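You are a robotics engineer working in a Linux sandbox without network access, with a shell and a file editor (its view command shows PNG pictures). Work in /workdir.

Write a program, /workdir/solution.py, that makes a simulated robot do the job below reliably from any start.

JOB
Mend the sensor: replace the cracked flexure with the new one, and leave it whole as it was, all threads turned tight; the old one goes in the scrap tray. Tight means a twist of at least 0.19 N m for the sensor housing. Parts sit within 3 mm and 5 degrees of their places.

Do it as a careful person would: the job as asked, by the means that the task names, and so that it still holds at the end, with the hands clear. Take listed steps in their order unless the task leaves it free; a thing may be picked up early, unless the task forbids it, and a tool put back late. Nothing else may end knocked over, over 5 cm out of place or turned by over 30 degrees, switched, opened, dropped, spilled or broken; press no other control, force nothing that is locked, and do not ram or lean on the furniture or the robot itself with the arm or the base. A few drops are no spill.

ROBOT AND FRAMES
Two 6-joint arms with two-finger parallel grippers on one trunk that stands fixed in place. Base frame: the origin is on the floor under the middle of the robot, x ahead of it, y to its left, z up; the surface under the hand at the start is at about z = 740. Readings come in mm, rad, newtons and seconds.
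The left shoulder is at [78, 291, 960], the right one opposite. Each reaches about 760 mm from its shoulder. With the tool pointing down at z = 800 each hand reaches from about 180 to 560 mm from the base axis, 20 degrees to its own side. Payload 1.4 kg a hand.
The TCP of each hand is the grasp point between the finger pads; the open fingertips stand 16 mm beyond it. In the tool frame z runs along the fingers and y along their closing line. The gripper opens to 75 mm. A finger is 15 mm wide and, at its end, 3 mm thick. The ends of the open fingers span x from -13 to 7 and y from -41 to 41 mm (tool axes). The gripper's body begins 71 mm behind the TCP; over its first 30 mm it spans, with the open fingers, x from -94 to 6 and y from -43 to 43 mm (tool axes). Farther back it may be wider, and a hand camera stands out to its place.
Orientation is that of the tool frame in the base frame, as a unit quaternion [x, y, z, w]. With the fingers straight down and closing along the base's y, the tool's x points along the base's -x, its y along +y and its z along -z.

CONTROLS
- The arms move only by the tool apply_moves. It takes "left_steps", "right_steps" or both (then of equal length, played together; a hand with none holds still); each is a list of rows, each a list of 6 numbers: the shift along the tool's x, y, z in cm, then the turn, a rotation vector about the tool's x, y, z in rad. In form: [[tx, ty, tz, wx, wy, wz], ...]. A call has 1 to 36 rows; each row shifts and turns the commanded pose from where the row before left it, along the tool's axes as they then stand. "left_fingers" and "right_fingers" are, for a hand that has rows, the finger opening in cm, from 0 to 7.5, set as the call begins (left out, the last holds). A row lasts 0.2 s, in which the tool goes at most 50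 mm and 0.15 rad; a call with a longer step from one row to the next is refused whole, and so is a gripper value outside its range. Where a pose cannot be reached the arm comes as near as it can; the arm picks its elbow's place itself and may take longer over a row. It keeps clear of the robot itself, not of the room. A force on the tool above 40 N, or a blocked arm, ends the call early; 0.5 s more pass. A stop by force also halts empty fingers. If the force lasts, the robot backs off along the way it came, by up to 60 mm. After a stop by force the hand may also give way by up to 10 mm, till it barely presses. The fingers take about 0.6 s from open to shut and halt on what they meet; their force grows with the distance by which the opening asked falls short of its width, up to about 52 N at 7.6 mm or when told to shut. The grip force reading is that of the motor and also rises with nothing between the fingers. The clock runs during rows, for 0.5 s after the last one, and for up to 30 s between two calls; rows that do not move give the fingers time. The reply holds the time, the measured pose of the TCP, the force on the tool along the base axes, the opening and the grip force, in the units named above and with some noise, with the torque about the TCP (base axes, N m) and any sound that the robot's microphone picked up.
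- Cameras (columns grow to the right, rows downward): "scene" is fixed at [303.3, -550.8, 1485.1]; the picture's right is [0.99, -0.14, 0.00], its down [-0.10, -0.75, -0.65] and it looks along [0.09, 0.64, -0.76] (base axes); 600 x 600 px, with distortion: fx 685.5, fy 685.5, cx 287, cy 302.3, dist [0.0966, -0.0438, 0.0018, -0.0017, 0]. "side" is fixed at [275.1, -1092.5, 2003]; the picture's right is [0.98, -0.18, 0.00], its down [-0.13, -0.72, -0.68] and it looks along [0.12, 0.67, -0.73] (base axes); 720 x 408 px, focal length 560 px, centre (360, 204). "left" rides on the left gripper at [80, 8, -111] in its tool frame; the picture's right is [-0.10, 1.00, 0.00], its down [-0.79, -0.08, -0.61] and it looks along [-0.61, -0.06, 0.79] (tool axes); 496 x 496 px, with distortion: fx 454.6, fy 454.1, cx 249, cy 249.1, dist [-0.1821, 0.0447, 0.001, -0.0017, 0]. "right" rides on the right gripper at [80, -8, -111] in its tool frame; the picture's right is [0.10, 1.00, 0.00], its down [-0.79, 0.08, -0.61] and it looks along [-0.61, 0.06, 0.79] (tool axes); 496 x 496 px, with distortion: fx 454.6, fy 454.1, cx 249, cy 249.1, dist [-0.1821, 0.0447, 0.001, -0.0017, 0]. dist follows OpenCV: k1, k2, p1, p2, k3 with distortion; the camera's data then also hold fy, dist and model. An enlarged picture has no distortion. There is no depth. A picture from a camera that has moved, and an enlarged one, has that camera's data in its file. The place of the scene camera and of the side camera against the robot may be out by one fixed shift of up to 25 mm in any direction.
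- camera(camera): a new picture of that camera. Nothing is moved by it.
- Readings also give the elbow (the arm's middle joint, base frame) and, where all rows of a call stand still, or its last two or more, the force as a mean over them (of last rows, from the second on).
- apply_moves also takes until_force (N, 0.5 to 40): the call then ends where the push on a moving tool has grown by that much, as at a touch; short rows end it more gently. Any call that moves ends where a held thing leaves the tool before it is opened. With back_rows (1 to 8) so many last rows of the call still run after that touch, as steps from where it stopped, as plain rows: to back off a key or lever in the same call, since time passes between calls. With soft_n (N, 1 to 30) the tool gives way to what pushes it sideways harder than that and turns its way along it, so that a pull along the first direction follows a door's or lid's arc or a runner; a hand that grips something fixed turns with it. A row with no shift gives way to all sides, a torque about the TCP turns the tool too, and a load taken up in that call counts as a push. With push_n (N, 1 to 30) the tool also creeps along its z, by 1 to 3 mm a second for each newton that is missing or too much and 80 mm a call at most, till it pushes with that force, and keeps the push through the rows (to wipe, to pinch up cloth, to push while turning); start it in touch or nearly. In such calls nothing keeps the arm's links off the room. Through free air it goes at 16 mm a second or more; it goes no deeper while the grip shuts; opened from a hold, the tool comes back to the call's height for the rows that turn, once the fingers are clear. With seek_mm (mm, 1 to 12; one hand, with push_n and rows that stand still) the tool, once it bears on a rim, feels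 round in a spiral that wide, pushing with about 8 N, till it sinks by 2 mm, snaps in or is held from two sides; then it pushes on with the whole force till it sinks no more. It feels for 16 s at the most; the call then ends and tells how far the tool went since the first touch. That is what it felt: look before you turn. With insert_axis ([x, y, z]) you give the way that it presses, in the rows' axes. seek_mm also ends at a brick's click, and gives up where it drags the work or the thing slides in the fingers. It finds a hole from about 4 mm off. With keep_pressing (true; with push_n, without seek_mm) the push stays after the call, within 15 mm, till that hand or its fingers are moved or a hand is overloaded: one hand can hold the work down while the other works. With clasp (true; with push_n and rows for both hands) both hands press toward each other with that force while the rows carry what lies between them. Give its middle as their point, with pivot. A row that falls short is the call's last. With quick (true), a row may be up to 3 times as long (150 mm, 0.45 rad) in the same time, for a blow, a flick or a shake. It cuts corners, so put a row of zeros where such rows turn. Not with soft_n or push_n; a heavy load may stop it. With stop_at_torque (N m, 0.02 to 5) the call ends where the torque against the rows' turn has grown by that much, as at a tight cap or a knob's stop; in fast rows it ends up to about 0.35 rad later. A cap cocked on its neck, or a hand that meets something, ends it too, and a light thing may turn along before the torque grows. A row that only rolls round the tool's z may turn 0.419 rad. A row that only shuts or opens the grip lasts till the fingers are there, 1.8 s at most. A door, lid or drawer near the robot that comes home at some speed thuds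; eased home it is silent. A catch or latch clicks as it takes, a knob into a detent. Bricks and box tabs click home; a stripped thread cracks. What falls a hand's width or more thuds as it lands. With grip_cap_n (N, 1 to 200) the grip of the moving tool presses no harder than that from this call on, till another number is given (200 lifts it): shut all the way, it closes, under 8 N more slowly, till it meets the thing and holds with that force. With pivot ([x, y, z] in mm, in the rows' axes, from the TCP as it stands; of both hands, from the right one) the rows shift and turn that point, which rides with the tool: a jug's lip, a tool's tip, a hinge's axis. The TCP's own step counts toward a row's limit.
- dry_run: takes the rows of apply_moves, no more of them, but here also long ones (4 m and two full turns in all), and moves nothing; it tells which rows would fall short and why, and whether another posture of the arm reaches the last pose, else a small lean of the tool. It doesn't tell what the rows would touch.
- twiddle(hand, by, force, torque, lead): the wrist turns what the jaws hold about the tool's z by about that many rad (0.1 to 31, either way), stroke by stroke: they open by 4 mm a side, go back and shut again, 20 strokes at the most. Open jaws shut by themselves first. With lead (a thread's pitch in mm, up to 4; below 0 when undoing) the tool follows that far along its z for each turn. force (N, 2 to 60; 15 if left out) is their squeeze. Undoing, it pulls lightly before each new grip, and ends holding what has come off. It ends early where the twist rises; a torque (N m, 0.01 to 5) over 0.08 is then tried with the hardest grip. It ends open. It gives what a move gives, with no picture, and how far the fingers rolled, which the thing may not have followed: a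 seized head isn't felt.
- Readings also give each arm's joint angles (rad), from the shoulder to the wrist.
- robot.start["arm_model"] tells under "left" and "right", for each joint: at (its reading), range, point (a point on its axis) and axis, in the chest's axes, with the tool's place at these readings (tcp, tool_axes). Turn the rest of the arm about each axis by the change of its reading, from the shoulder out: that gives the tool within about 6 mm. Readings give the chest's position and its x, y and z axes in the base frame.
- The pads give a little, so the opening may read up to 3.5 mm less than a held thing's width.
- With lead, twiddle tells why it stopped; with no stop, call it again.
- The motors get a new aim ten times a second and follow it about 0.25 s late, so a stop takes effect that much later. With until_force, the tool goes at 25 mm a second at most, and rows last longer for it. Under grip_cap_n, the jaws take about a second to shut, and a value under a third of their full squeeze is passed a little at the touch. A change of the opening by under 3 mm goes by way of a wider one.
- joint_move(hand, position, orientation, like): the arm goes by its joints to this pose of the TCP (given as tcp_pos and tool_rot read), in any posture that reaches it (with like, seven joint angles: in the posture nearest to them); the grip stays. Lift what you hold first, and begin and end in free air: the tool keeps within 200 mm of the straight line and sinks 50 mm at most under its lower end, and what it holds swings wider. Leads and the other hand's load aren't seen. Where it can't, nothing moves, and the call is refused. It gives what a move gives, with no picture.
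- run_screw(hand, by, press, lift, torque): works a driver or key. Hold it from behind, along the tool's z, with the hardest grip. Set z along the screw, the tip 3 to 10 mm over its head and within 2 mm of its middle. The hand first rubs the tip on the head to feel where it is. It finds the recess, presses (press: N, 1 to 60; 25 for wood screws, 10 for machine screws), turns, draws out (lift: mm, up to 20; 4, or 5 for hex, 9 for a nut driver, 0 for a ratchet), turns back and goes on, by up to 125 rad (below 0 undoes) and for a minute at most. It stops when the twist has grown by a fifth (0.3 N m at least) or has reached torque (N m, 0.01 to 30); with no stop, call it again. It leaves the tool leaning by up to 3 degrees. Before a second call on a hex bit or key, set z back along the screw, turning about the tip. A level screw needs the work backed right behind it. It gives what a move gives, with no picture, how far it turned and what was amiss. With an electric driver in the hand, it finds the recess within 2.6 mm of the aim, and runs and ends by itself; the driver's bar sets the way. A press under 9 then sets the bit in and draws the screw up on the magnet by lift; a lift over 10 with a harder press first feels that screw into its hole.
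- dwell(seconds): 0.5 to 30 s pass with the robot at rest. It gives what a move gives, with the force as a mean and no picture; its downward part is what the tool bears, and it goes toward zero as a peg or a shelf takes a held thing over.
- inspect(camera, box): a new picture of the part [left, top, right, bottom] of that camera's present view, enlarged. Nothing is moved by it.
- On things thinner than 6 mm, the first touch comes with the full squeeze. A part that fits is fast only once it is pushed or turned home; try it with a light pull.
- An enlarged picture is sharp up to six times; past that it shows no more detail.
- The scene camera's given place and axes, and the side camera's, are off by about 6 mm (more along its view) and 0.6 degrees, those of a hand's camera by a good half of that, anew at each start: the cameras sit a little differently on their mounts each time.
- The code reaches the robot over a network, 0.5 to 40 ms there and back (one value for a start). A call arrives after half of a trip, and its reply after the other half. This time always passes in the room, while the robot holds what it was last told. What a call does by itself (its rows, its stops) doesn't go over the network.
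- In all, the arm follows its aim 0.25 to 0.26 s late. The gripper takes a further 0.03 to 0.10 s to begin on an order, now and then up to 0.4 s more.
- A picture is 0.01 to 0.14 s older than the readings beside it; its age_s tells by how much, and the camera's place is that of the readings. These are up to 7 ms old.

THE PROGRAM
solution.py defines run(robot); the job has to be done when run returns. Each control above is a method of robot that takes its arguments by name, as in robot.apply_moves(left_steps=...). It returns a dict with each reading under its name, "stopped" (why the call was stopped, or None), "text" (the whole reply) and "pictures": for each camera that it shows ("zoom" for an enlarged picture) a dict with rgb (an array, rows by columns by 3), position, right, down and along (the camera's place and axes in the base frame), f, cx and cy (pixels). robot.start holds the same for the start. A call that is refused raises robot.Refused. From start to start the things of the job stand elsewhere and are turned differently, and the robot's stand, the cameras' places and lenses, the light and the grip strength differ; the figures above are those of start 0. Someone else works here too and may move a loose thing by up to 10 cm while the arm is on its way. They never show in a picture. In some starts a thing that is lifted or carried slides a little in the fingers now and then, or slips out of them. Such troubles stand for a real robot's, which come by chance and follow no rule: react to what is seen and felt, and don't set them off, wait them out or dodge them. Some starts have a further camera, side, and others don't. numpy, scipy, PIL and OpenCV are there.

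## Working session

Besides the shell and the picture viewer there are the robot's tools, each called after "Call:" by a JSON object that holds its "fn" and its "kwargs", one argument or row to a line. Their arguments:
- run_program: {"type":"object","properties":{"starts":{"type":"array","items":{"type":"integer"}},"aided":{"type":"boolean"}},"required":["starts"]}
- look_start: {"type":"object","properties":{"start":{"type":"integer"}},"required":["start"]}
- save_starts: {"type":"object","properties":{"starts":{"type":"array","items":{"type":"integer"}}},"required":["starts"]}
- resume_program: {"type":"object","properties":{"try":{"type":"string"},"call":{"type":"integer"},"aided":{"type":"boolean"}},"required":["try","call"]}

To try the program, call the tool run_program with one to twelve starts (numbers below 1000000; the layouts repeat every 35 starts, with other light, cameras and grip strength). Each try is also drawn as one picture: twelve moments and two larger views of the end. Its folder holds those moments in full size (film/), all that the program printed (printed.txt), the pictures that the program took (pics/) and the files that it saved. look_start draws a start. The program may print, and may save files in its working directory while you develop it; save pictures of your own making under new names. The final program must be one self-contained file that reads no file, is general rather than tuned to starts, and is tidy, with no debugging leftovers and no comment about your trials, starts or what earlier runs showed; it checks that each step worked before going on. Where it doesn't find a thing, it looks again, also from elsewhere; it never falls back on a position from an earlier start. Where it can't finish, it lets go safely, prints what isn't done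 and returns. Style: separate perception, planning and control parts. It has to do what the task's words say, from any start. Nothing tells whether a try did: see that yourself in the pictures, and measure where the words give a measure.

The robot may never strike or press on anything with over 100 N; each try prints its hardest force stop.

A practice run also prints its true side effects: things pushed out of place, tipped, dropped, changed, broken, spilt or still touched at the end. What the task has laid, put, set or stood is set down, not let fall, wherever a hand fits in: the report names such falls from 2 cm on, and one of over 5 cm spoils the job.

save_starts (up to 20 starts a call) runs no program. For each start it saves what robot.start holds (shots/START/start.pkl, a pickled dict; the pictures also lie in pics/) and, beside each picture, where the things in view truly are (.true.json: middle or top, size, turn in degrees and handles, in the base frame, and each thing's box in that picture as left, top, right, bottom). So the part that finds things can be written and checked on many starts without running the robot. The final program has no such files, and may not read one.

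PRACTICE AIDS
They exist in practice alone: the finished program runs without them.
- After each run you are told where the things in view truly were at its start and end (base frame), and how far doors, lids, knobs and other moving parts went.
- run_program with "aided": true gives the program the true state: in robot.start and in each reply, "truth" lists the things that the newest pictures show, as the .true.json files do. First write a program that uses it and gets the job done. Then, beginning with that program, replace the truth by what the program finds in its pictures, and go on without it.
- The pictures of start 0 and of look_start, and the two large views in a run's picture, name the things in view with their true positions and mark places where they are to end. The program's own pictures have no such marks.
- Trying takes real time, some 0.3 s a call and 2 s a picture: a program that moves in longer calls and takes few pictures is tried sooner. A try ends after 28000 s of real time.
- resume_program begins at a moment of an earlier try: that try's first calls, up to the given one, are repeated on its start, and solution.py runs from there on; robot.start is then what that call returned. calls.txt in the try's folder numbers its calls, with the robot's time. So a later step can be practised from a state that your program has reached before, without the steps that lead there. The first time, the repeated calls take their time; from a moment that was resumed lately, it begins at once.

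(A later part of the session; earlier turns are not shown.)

```bash
cd /workdir; ls; ls runs | tail -20; wc -l src/*; cat b.sh; cat src/a_geometry.py
```

```text
__pycache__
b.sh
dev
old
pics
runs
shots
solution.py
src
src_022
src_023
src_026
start0
026_start28
026_start29
026_start30
026_start31
028_start16
028_start2
028_start22
028_start24
028_start27
028_start28
028_start29
028_start32
028_start33
028_start34
028_start36
028_start59
029_start22
030_start22
031_start59
032_start59
   327 src/a_geometry.py
   129 src/b_parts.py
   546 src/c_vision.py
   202 src/d_control.py
   379 src/e_planning.py
   265 src/f_scout.py
   474 src/g_job.py
    82 src/z_debug.py
  2404 total
#!/bin/bash
# ./b.sh [state.pkl]  : development build;  ./b.sh final : tidy build
cd /workdir
if [ "$1" = final ]; then cat src/[a-y]_*.py | grep -v '#D$' | sed 's/  #F$//' > solution.py
else cat src/[a-z]_*.py | grep -v '#F$' > solution.py; [ -n "$1" ] && echo "RESUME = '/workdir/$1'" >> solution.py; [ -n "$INJ" ] && echo "INJECT = $INJ" >> solution.py; fi
python -m py_compile solution.py && wc -l solution.py; python -m pyflakes solution.py 2>/dev/null | head
"""Mend the force sensor: take it apart, swap the flexure, put it together again.

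Lengths are in mm, angles in rad, poses are 4 x 4 matrices. The work frame is the
robot's base frame, pinned to the sensor's base plate as the hand cameras see it.
"""
import collections
import copy
import itertools

import cv2
import numpy as np
from scipy.spatial.transform import Rotation


class Trouble(Exception):
    """A step did not work; weight tells how much of the robot's patience that uses up."""

    weight = 1.0


class Missing(Trouble):
    """A long search has not turned a thing up."""

    weight = 3.0


class NoWay(Trouble):
    """A move was planned, but the arm cannot make it."""

    weight = 0.5


# ======================================================================== geometry

UP = np.array([0.0, 0.0, 1.0])
MIDDLE = np.array([400.0, 0.0, 800.0])  # of the space that the hands work in


def rot(w):
    return Rotation.from_rotvec(w).as_matrix()


def rotvec(R):
    return Rotation.from_matrix(R).as_rotvec()


def pose(p=(0, 0, 0), R=np.eye(3)):
    T = np.eye(4)
    T[:3, :3], T[:3, 3] = R, p
    return T


def upright(p, yaw=0.0):
    return pose(p, rot(yaw * UP))


def inv(T):
    return pose(-T[:3, :3].T @ T[:3, 3], T[:3, :3].T)


def apply(T, points):
    return np.asarray(points, float) @ T[:3, :3].T + T[:3, 3]


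def unit(v):
    return v / np.maximum(np.linalg.norm(v, axis=-1, keepdims=True), 1e-12)


def norm(v):
    return float(np.linalg.norm(v))


def wrap(angle, period=2 * np.pi):
    return (angle + period / 2) % period - period / 2


def yaw_of(T):
    return np.arctan2(-T[..., 0, 1], T[..., 1, 1])


def lean_of(T):
    return np.arccos(np.clip(T[2, 2], -1, 1))


def apart(A, B):
    """Level distance between two poses."""
    return norm(A[:2, 3] - B[:2, 3])


def raised(T, dz):
    return pose(dz * UP) @ T


def at_height(T, z):
    return raised(T, z - T[2, 3])


def levelled(T, pivot):
    """T, set upright by a turn about its point pivot."""
    return upright(apply(T, pivot), yaw_of(T)) @ pose(-np.array(pivot, float))


def backed(T, distance):
    """The tool pose T, drawn back along the fingers."""
    return T @ pose(-distance * UP)


def spun(T, angle):
    """T, turned about its own z."""
    return T @ upright((0, 0, 0), angle)


def offset(A, B):
    """Shift and turn that lead from pose A to pose B, in the work frame's axes."""
    return np.r_[B[:3, 3] - A[:3, 3], rotvec(B[:3, :3] @ A[:3, :3].T)]


def displaced(T, d):
    T = np.array(T, float)
    T[..., :3, 3] += d[..., :3]
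    T[..., :3, :3] = rot(d[..., 3:]) @ T[..., :3, :3]
    return T


def closeness(poses, T, shift, turn):
    """From 1 for poses that equal T towards 0 for those that differ by much more than this shift or turn."""
    shifts, turns = poses[:, :3, 3] - T[:3, 3], rotvec(poses[:, :3, :3] @ T[:3, :3].T)
    return np.exp(-((shifts / shift) ** 2 + (turns / turn) ** 2).sum(1))


def line(A, B, pace, turn=0.12):
    """Poses along the straight way from A to B, at most pace mm and turn rad apart."""
    way = offset(A, B)
    count = int(max(1, np.ceil(norm(way[:3]) / pace), np.ceil(norm(way[3:]) / turn)))
    return [displaced(A, way * k / count) for k in range(1, count + 1)]


def tool_pose(p, yaw, pitch=0.0):
    """Fingers down, closing line level; pitch leans the fingertips away from the camera."""
    return pose(p, rot(yaw * UP) @ rot([0, -pitch, 0]) @ np.diag([-1.0, 1.0, -1.0]))


def circle(radius, count):
    a = (np.arange(count) + 0.5) * 2 * np.pi / count
    return radius * np.c_[np.cos(a), np.sin(a), 0 * a]


def slab(start, way, low, high):
    way = np.where(np.abs(way) < 1e-9, 1e-9, way)
    a, b = (low - start) / way, (high - start) / way
    return np.minimum(a, b), np.maximum(a, b)


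def across(points, out, eye):
    """Normals of a level edge that are square to the line of sight; out is its normal in the level."""
    N = unit(np.cross(np.cross(UP, out), points - eye))
    return N * np.sign((N * out).sum(1))[:, None]


class Box:
    """A flat block with rounded edges."""

    def __init__(self, low, high, bevel=0.0):
        self.low, self.high, self.bevel = np.array(low, float), np.array(high, float), bevel
        self.top = self.high[2]

    def beside(self, points):
        """Level distance of points from the solid, below zero within its outline."""
        x, y = (np.maximum(self.low[k] - points[..., k], points[..., k] - self.high[k]) for k in (0, 1))
        return np.hypot(np.maximum(x, 0), np.maximum(y, 0)) + np.minimum(np.maximum(x, y), 0)

    def entry(self, eye, ways, grow=0.0):
        """Where each ray eye + t * way enters the solid (inf if it misses)."""
        a, b = slab(eye, ways, self.low - grow, self.high + grow)
        return np.where(a.max(1) < b.min(1), a.max(1), np.inf)

    def outline(self, eye, step=2.5):
        """Points and outward normals of the outline as seen from eye."""
        low, high, points, normals = self.low + self.bevel, self.high - self.bevel, [], []
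        for k, sign in itertools.product((0, 1), (-1, 1)):
            along = np.arange(self.low[1 - k] + 2, self.high[1 - k] - 1.99, step)
            P = np.zeros((len(along), 3))
            P[:, 1 - k], P[:, k] = along, high[k] if sign > 0 else low[k]
            P[:, 2] = low[2] if (eye[k] - P[0, k]) * sign > 0 else high[2]
            N = across(P, np.tile(sign * np.eye(3)[k], (len(P), 1)), eye)
            points.append(P + self.bevel * N)
            normals.append(N)
        return np.vstack(points), np.vstack(normals)


class Cylinder:
    """An upright cylinder."""

    def __init__(self, radius, low, high, xy=(0, 0)):
        self.radius, self.low, self.high, self.xy = radius, low, high, np.array(xy, float)
        self.top = high

    def shifted(self, dz):
        return type(self)(self.radius, self.low + dz, self.high + dz, self.xy)

    def hull(self, grow=0.0):
        rim = circle(self.radius + grow, 16)
        return np.vstack([rim + [*self.xy, self.low - grow], rim + [*self.xy, self.high + grow]])

    def beside(self, points):
        return np.hypot(points[..., 0] - self.xy[0], points[..., 1] - self.xy[1]) - self.radius

    def entry(self, eye, ways, grow=0.0):
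        o = eye[:2] - self.xy
        A, B = np.maximum((ways[:, :2] ** 2).sum(1), 1e-12), ways[:, :2] @ o
        D = B * B - A * (o @ o - (self.radius + grow) ** 2)
        root = np.sqrt(np.maximum(D, 0))
        a, b = slab(eye[2], ways[:, 2], self.low - grow, self.high + grow)
        a, b = np.maximum(a, (-B - root) / A), np.minimum(b, (root - B) / A)
        return np.where((D > 0) & (a < b), a, np.inf)

    def rims(self):
        """Heights of the round edges that are wide enough to be seen."""
        return (self.high - 0.2, self.low + 0.2) if self.radius > 3 else ()

    def sides(self, eye, step=2.0):
        """Points and outward normals of the two straight outlines."""
        o = eye[:2] - self.xy
        z = np.arange(self.low + 1, self.high - 0.99, step) if norm(o) > 1.05 * self.radius else np.zeros(0)
        half = np.arccos(min(1.0, self.radius / max(norm(o), 1e-9)))
        a = np.repeat(np.arctan2(o[1], o[0]) + np.array([-half, half]), len(z))
        N = np.c_[np.cos(a), np.sin(a), 0 * a]
        return N * self.radius + np.c_[np.tile(self.xy, (len(a), 1)), np.tile(z, 2)], N


class Ball(Cylinder):
    """The ball that fills a cylinder as high as it is wide."""

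    @property
    def centre(self):
        return np.r_[self.xy, self.low + self.radius]

    def entry(self, eye, ways, grow=0.0):
        t = ways @ (self.centre - eye) / (ways ** 2).sum(1)
        depth = (self.radius + grow) ** 2 - ((eye + t[:, None] * ways - self.centre) ** 2).sum(1)
        return np.where(depth > 0, t - np.sqrt(np.abs(depth) / (ways ** 2).sum(1)), np.inf)

    def rims(self):
        return ()

    def sides(self, eye, step=1.0):
        way = unit(eye - self.centre)
        level = unit(np.cross(UP + 1e-6, way))
        N = circle(1.0, int(2 * np.pi * self.radius / step)) @ np.array([level, np.cross(way, level), way])
        return self.centre + self.radius * N, N


def in_sight(points, eye, solids, grow=0.0, reach=1.0):
    """Which points no solid hides; with reach=inf, which have none behind them either."""
    free = np.ones(len(points), bool)
    for solid in solids:
        free &= solid.entry(eye, points - eye, grow) >= reach
    return free


class Chain:
    """Kinematics of one arm."""

    def __init__(self, start, side):
        model = start["arm_model"][side]
        chest = pose(start["chest position"], np.array(start["chest axes"]).T)
        self.used = [k for k, axis in enumerate(model["axis"]) if norm(axis) > 0.5]
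        self.at, self.limits = np.array(model["at"])[self.used], np.array(model["range"])[self.used]
        self.points = apply(chest, np.array(model["point"])[self.used])
        self.axes = unit(np.array(model["axis"])[self.used] @ chest[:3, :3].T)
        self.tool = chest @ pose(model["tcp"], rot(rotvec(np.array(model["tool_axes"]).T)))
        self.sense, self.shoulder = np.sign(self.axes[0, 2]), self.points[0]

    def forward(self, q):
        """Tool axes, tool place and Jacobian for each row of joint angles."""
        R, shift, axes, points = np.tile(np.eye(3), (len(q), 1, 1)), np.zeros((len(q), 3)), [], []
        for k in range(6):
            axes.append(R @ self.axes[k])
            points.append(R @ self.points[k] + shift)
            R = R @ rot((q[:, k] - self.at[k])[:, None] * self.axes[k])
            shift = points[-1] - R @ self.points[k]
        p, axes, points = R @ self.tool[:3, 3] + shift, np.stack(axes, 1), np.stack(points, 1)
        jacobian = np.concatenate([np.cross(axes, p[:, None] - points), axes], 2).transpose(0, 2, 1)
        return R @ self.tool[:3, :3], p, jacobian

    def bearing(self, points):
        way = points - self.shoulder
        return np.arctan2(way[..., 1], way[..., 0])

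    def inverse(self, poses, near=None):
        """Joint angles for each pose, and how far they miss it."""
        if near is None:
            bearing = self.bearing(poses[:, :3, 3])
            q = np.tile([0, 0.7, 1.3, 1.1, 1.57, 0], (len(poses), 1))
            q[:, 0], q[:, 5] = self.sense * bearing, self.sense * wrap(bearing - yaw_of(poses))
        else:
            q = near.copy()
        weight = np.array([1, 1, 1, 200, 200, 200.0])
        for _ in range(9 if near is None else 4):
            R, p, J = self.forward(q)
            turn = rotvec(poses[:, :3, :3] @ R.transpose(0, 2, 1))
            miss, J = np.c_[poses[:, :3, 3] - p, turn] * weight, J * weight[:, None]
            Jt = J.transpose(0, 2, 1)
            step = np.linalg.solve(Jt @ J + 30 * np.eye(6), Jt @ miss[..., None])[..., 0]
            q += step / np.maximum(1, np.abs(step).max(1, keepdims=True) / 0.4)
            q[:, 2] = np.maximum(q[:, 2], 0.3)
        return q, np.linalg.norm(miss, axis=1)

    def between(self, A, B, pace):
        """Poses from A to B, with all joints turning evenly."""
        ends = np.array([A, B])
        first, last = self.inverse(ends, self.inverse(ends)[0])[0]
        R, p, _ = self.forward(np.linspace(first, last, int(np.abs(last - first) @ [400, 400, 300, 250, 200, 80] / pace / 1.5) + 2))
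        return np.array([A, *map(pose, p[1:-1], R[1:-1]), B])

    def margin(self, q):
        """Distance of the nearest joint from its limit, or of the elbow from nearly straight."""
        low = np.where(np.arange(6) == 2, 0.4, self.limits[:, 0])
        return np.minimum(q - low, self.limits[:, 1] - q).min(1)

    def sensitivity(self, q):
        """How offsets of the joints, of the tool and of the arm's foot displace the tool."""
        R, p, J = self.forward(q)
        tool, foot = np.zeros((len(q), 6, 6)), np.tile(np.eye(6), (len(q), 1, 1))
        tool[:, :3, :3] = tool[:, 3:, 3:] = R
        foot[:, :3, 3:] = np.cross(np.eye(3), p[:, None] - MIDDLE).transpose(0, 2, 1)
        return np.concatenate([J, tool, foot], 2)
```

```bash
cd /workdir; cat src/b_parts.py src/d_control.py
```

```text
# =========================================================================== things

TABLE = 740.0
PIN_SPACING = 19.7
PIN_TOP = 76.0
THREAD_LENGTH, LEAD = 4.6, 1.5 / (2 * np.pi)  # LEAD: the housing's rise for each rad


def round_mark(radius, z, xy=(0, 0)):
    """Points and outward normals of a level circle."""
    out = circle(1.0, int(np.clip(radius * 3, 14, 80)))
    return out * radius + [*xy, z], out


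def polygon_mark(corners, z, step=1.8):
    """Points and outward normals of a level polygon whose corners go round to the left."""
    corners, points, normals = np.c_[corners, np.full(len(corners), z)], [], []
    for a, b in zip(corners, np.roll(corners, -1, 0)):
        count = max(1, int(norm(b - a) / step))
        points.append(a + (np.arange(count)[:, None] + 0.5) / count * (b - a))
        normals.append(np.tile(unit(np.cross(b - a, UP)), (count, 1)))
    return np.vstack(points), np.vstack(normals)


def joined(marks):
    return np.vstack([m[0] for m in marks]), np.vstack([m[1] for m in marks])


def rectangle(x, y, centre=(0, 0)):
    return np.array([(x, y), (-x, y), (-x, -y), (x, -y)]) + centre


class Part:
    """A part of the sensor, with its origin in the middle of its underside.

    seat is its height over the table when fitted, body the cylinder that the fingers take,
    tip how high over the origin the fingertips end, marks the edges on the body's ends.
    """

    def __init__(self, name, seat, colour, body, marks, tip=3.0, more=(), pinned=False):
        self.name, self.seat, self.colour, self.body, self.tip, self.pinned = name, seat, colour, body, tip, pinned
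        self.solids, self.marks = [body, *more], marks
        self.height, self.middle = max(solid.high for solid in self.solids), (body.low + body.high) / 2 * UP

    @property
    def prone(self):
        """The part's pose on its side, with its body over the origin and its foot towards x."""
        foot = min(self.solids, key=lambda solid: solid.low)
        slope = np.arctan2(self.body.radius - foot.radius, foot.high)
        return pose(self.body.radius * UP) @ self.tilted(slope - np.pi / 2)

    def tilted(self, angle):
        """The part's pose with its middle at the origin, turned about y."""
        return pose(R=rot([0, angle, 0])) @ pose(-self.middle)

    def overturned(self, T):
        """The pose T with top and underside changed over."""
        return T @ pose(self.middle) @ self.tilted(np.pi)


def ring(name, seat, colour, height, bore, pattern=()):
    holes = [(bore, (0, 0)), (2.65, (0, -PIN_SPACING)), (2.65, (0, PIN_SPACING))]
    marks = [round_mark(radius, z, xy) for z in (0, height) for radius, xy in holes]
    marks += [polygon_mark(corners, height) for corners in pattern]
    return Part(name, seat, colour, Cylinder(25.15, 0, height), marks, pinned=True)


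WINDOW = np.array([(7.3, 1.9), (14.6, 1.9), (10.6, 10.6), (1.9, 14.6), (1.9, 7.3)])
WINDOWS = [WINDOW @ rot(k * np.pi / 2 * UP)[:2, :2] for k in range(4)]
GAUGES = [rectangle(2, 3, centre) for centre in rectangle(10.5, 5)]

OLD = ring("cracked flexure", 32, "warm", 12, 4.45, WINDOWS)
NEW = ring("new flexure", 32, "pale", 12, 4.45, WINDOWS)
SPACER = ring("brass spacer", 44, "warm", 10, 14.0)
GAUGE = ring("gauge board", 54, "green", 12, 7.2, GAUGES)
CLAMP = ring("pressure ring", 66, "plain", 10.4, 14.0)
HOUSING = Part("housing", 24, "blue", Cylinder(29.3, 0, 58.3), [round_mark(5.6, 58.3), round_mark(26, 0)], tip=31.5)
RUBY = Ball(3.7, 84.1, 91.5)
STYLUS = Part("stylus", 36, "ruby", Cylinder(9, 46.4, 62), [], tip=48,
              more=[Cylinder(4, 0, 46.4), Cylinder(2, 62, 84.5), RUBY])
AS_FOUND = [OLD, SPACER, GAUGE, CLAMP, HOUSING, STYLUS]
MENDED = [NEW, SPACER, GAUGE, CLAMP, HOUSING, STYLUS]

# The base's frame lies on the table, with y through its two tabs and its two pins, and x away from the robot.
PLATE = [Box((-50, -50, 0), (50, 50, 11.8), 0.9), Box((-11.85, 45, 0), (11.85, 72.65, 3.7), 0.6),
         Box((-11.85, -72.65, 0), (11.85, -45, 3.7), 0.6)]
PLATE_OUTLINE = [(50, -50), (50, 50), (12, 50), (12, 72.5), (-12, 72.5), (-12, 50),
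                 (-50, 50), (-50, -50), (-12, -50), (-12, -72.5), (12, -72.5), (12, -50)]
COLLAR = Cylinder(29.2, 12, 24)
BOSS = Cylinder(25.5, 24, 31.6)
PINS = [Cylinder(2, 32, PIN_TOP - 2, (0, side * PIN_SPACING)) for side in (-1, 1)]

TRAY_FLOOR, TRAY_WALL = 4.0, 25.0
TRAY = [Box((-55, -55, 0), (55, 55, TRAY_FLOOR)),
        Box((-55, -55, 0), (-51, 55, TRAY_WALL)), Box((51, -55, 0), (55, 55, TRAY_WALL)),
        Box((-55, -55, 0), (55, -51, TRAY_WALL)), Box((-55, 51, 0), (55, 55, TRAY_WALL))]
SPARES = Box((-85, -45, 0), (85, 45, 6))
SOCKET, SOCKET_BORE = Cylinder(8.5, 6, 36, (45, 0)), 4.9


def stacked(parts, origin):
    """The solids and marks of parts that sit as in the sensor, measured from the height origin."""
    if HOUSING in parts:
        parts = parts[parts.index(HOUSING):]
    solids = [solid.shifted(part.seat - origin) for part in parts for solid in part.solids]
    marks = [(P + (part.seat - origin) * UP, out) for part in parts for P, out in part.marks]
    return solids, marks


class Pile:
    """One part, or several on top of each other.

    T is the pose of the lowest (None while it is lost), depth how far the pile must rise to come free of
    what it sits in, hints the sites where it may be if lost. A fallen pile may lie anyhow.
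    """

    def __init__(self, parts, T, depth=0.0, hints=(), fallen=False):
        self.parts, self.foot, self.T, self.depth = list(parts), parts[0], T, depth
        self.hints, self.fallen, self.misses = list(hints), fallen, 0
        self.solids, self.marks = stacked(self.parts, self.foot.seat)
        self.height = max(solid.high for solid in self.solids)
        self.width = 2 * self.foot.body.radius
        self.opening = min(75.0, self.width + (12 if fallen else 16))
        self.name = " + ".join(part.name for part in parts)

    def hull(self, grow=0.0):
        return np.vstack([solid.hull(grow) for solid in self.solids])


# ========================================================================= control

class Hand:
    """One arm. Its poses are the motors' readings, corrected by what its camera has shown of the base.

    A Kalman filter holds that correction as offsets of the joints, of the tool and of the arm's
    foot, and a rest that only counts near the anchor, the reading at the last sighting.
    """

    SPREAD = np.repeat([0.03, 1.0, 0.004, 15.0, 0.02, 0.04, 1.0, 0.005], [6, 3, 3, 3, 2, 1, 3, 3])
    PLAY = spread(0.25, 0.25, 0.25, 0.0012, 0.0012, 0.0012)
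    TOOL, FOOT, REST = slice(6, 12), slice(12, 18), slice(18, 24)

    def __init__(self, robot, side):
        self.robot, self.side, self.chain = robot, side, Chain(robot.start, side)
        self.error, self.doubt = np.zeros(24), np.diag(self.SPREAD ** 2)
        self.read(robot.start)
        self.aim, self.anchor, self.trim = self.reading, self.reading, np.zeros(6)
        self.mount, self.mounts = inv(self.reading) @ View(robot.start["pictures"][side]).place, []
        self.sightings = 0
        self.load = self.held = None  # the pile in the fingers, and its pose in the tool's frame
        self.blind = False  # whether the load is felt, but not recognised in the picture

    def read(self, reply):
        def value(name):
            return np.array(reply[f"{self.side}_{name}"], float)
        self.reading = pose(value("tcp_pos"), Rotation.from_quat(value("tool_rot")).as_matrix())
        self.joints, self.twist = value("joint angles")[self.chain.used], value("torque")[2]
        self.gap = float(value("finger_gap"))
        self.reply = reply  #D

    # ---- where the tool truly is

    def nearness(self, readings):
        return closeness(readings, self.anchor, 150, 0.7)

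    def terms(self, joints, readings):
        """How each entry of the filter displaces the tool."""
        return np.concatenate([self.chain.sensitivity(joints), self.nearness(readings)[:, None, None] * np.eye(6)], 2)

    @property
    def pose(self):
        return displaced(self.reading, self.terms(self.joints[None], self.reading[None])[0] @ self.error)

    @property
    def trunk(self):
        """The pose of the robot's own frame in the work frame."""
        shift, yaw = self.error[self.FOOT][:3], self.error[self.FOOT][5]
        return upright(shift + MIDDLE, yaw) @ pose(-MIDDLE)

    def as_read(self, poses):
        """The readings at which the tool is truly at these poses, and the joints' margin there."""
        readings, (joints, miss) = poses, self.chain.inverse(poses)
        for _ in range(2):
            readings = displaced(poses, -self.terms(joints, readings) @ self.error)
            joints, miss = self.chain.inverse(readings, joints)
        return readings, self.chain.margin(joints) - miss / 20

    def eased(self, poses):
        """The poses, turned about the TCP as far as it takes to keep the wrist off its stops."""
        low, high = self.chain.limits[3:].T
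        for _ in range(2):
            joints = self.chain.inverse(self.as_read(poses)[0])[0]
            allowed = np.c_[joints[:, :3], np.clip(joints[:, 3:], low + 0.09, high - 0.09)]
            turns = self.chain.forward(allowed)[0] @ self.chain.forward(joints)[0].transpose(0, 2, 1)
            poses = displaced(poses, np.c_[0 * poses[:, :3, 3], rotvec(turns)])
        return poses

    def carried_over(self):
        """The filter's state and doubt with the anchor moved here, and how that state displaces the tool."""
        keep, fresh = np.ones(24), np.zeros(24)
        keep[self.REST] = self.nearness(self.reading[None])[0]
        fresh[self.REST] = (1 - keep[self.REST] ** 2) * self.SPREAD[self.REST] ** 2
        terms = np.c_[self.chain.sensitivity(self.joints[None])[0], np.eye(6)]
        return self.error * keep, self.doubt * np.outer(keep, keep) + np.diag(fresh), terms

    def pose_doubt(self):
        _, doubt, terms = self.carried_over()
        return terms @ doubt @ terms.T + self.PLAY

    def learn(self, T, noise):
        """Take in that the tool is now truly at T, give or take the covariance noise."""
        miss, (error, doubt, terms) = offset(self.pose, T), self.carried_over()
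        surprise = miss @ np.linalg.solve(self.pose_doubt() + noise, miss)
        note('  learn', self.side, miss * DEG, 'surprise', surprise, 'noise', np.sqrt(np.diag(noise)) * DEG)  #D
        doubt[self.REST, self.REST] += np.diag(self.SPREAD[self.REST] ** 2) * np.clip(surprise / 15 - 1, 0, 10)
        gain = doubt @ terms.T @ np.linalg.inv(terms @ doubt @ terms.T + self.PLAY + noise)
        self.error, self.doubt, self.anchor = error + gain @ miss, doubt - gain @ terms @ doubt, self.reading
        self.sightings += 1

    def remount(self, mount):
        """Take in a measure of where the camera sits on the tool; the camera's own pose stays as it is."""
        self.mounts.append(mount)
        mean = displaced(self.mount, np.median([offset(self.mount, m) for m in self.mounts], 0))
        if self.sightings:
            self.error[self.TOOL] += offset(np.eye(4), self.mount @ inv(mean))
        self.mount = mean

    def look(self, picture=None):
        view = View(picture or self.robot.camera(camera=self.side)["pictures"][self.side])
        view.place = self.pose @ self.mount
        if self.gap > 73 and len(self.mounts) < 7:
            fingers = fit_mount(view, self.mount, self.gap)
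            note('  mount', self.side, fingers.share, (inv(fingers.T) @ view.place)[:3, 3])  #D
            if fingers.share > 0.75:
                self.remount(inv(fingers.T) @ view.place)
                view.place = self.pose @ self.mount
        block_gripper(view, self.pose, self.gap)
        return view

    # ---- moving

    def rows(self, start, aims):
        steps = [inv(last) @ aim for last, aim in zip([start, *aims], aims)]
        return {f"{self.side}_steps": [np.r_[step[:3, 3] / 10, rotvec(step[:3, :3])].tolist() for step in steps]}

    def play(self, aims, gap=None, **options):
        """Go through aims (poses as read). Tells whether the force or the twist asked for ended the way."""
        aims = [step for last, aim in zip([self.aim, *aims], aims) for step in line(last, aim, 45, 0.145)]
        if gap is not None:
            options[f"{self.side}_fingers"] = float(np.clip(gap, 0, 75)) / 10
        for first in range(0, len(aims), 36):
            start, part, width = self.aim, aims[first:first + 36], self.gap
            try:
                reply = self.robot.apply_moves(**self.rows(start, part), **options)
            except self.robot.Refused as refusal:
                raise Trouble(f"a move of the {self.side} hand was refused: {refusal}") from refusal
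            self.read(reply)
            self.aim, stopped = part[-1], reply.get("stopped")
            trace(self, part, options)  #D
            if stopped and "row's line" in stopped:
                self.aim = min([start, *line(start, self.aim, 0.25)], key=lambda T: norm(offset(T, self.reading)[:3]))
            elif stopped or norm(offset(self.aim, self.reading)[:3]) > 15:
                self.aim = self.reading
                if "amount asked" not in (stopped or ""):
                    raise Trouble(f"the {self.side} hand was stopped: {stopped or 'it fell short'}")
            if self.load and abs(self.gap - width) > 2.0:
                raise Trouble(f"the {self.load.name} has slipped")
            if stopped:
                return True
        return False

    def aims(self, poses):
        return list(displaced(self.as_read(np.array(poses))[0], self.trim))

    def follow(self, poses, **options):
        aims = self.aims(poses)
        return self.play([*aims, aims[-1]], **options)

    def go(self, T, pace=15.0, **options):
        aim = self.aims([T])[0]
        return self.play([*line(self.aim, aim, pace), aim], **options)

    def retreat(self, distance):
        """Draw the tool back along the fingers, as far as the arm can."""
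        way = self.eased(np.array(line(self.pose, backed(self.pose, distance), 15)))
        possible = np.cumprod(self.as_read(way)[1] > 0.03).sum()
        if possible:
            self.follow(way[:possible])

    def can_follow(self, poses):
        aims = self.aims(poses[::-1][::len(poses) // 36 + 1][::-1])
        try:
            reply = self.robot.dry_run(**self.rows(self.aim, aims))
        except self.robot.Refused:
            return False
        if reply.get(f"{self.side} hand would fall short"): note('  DRY', reply['text'][:300])  #D
        return not reply.get(f"{self.side} hand would fall short")

    def start_afresh(self):
        """Drop the trim, and trust the reading if the command has drifted away from it."""
        lag, self.trim = offset(self.reading, self.aim), np.zeros(6)
        if norm(lag[:3]) > 6 or norm(lag[3:]) > 0.025:
            self.aim = self.reading

    def make_up(self):
        """Add to later aims the lag that the joints' friction now causes, other than in height."""
        limit = np.array([6, 6, 0, 0.04, 0.04, 0.04])
        self.trim = np.clip(offset(self.reading, self.aim), -limit, limit)

    def settle(self, T, within=0.7, height=True):
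        """Work the tool to T against the joints' friction."""
        for _ in range(3):
            miss = offset(self.pose, T) * [1, 1, height, 1, 1, 1]
            if norm(miss[:2]) < within and abs(miss[2]) < within and norm(miss[3:]) < 0.015:
                break
            self.play([displaced(self.aim, miss)] * 2)
        self.make_up()

    def shift(self, dz, pace=10.0, **options):
        """Go straight up or down from where the tool is."""
        here, there = self.as_read(np.array([self.pose, raised(self.pose, dz)]))[0]
        aim = displaced(self.aim, offset(here, there))
        return self.play([*line(self.aim, aim, pace), aim], **options)

    def open(self, gap):
        self.play([self.aim] * 3, gap)

    def close(self, force):
        self.play([self.aim] * 5, 0, grip_cap_n=force)
```

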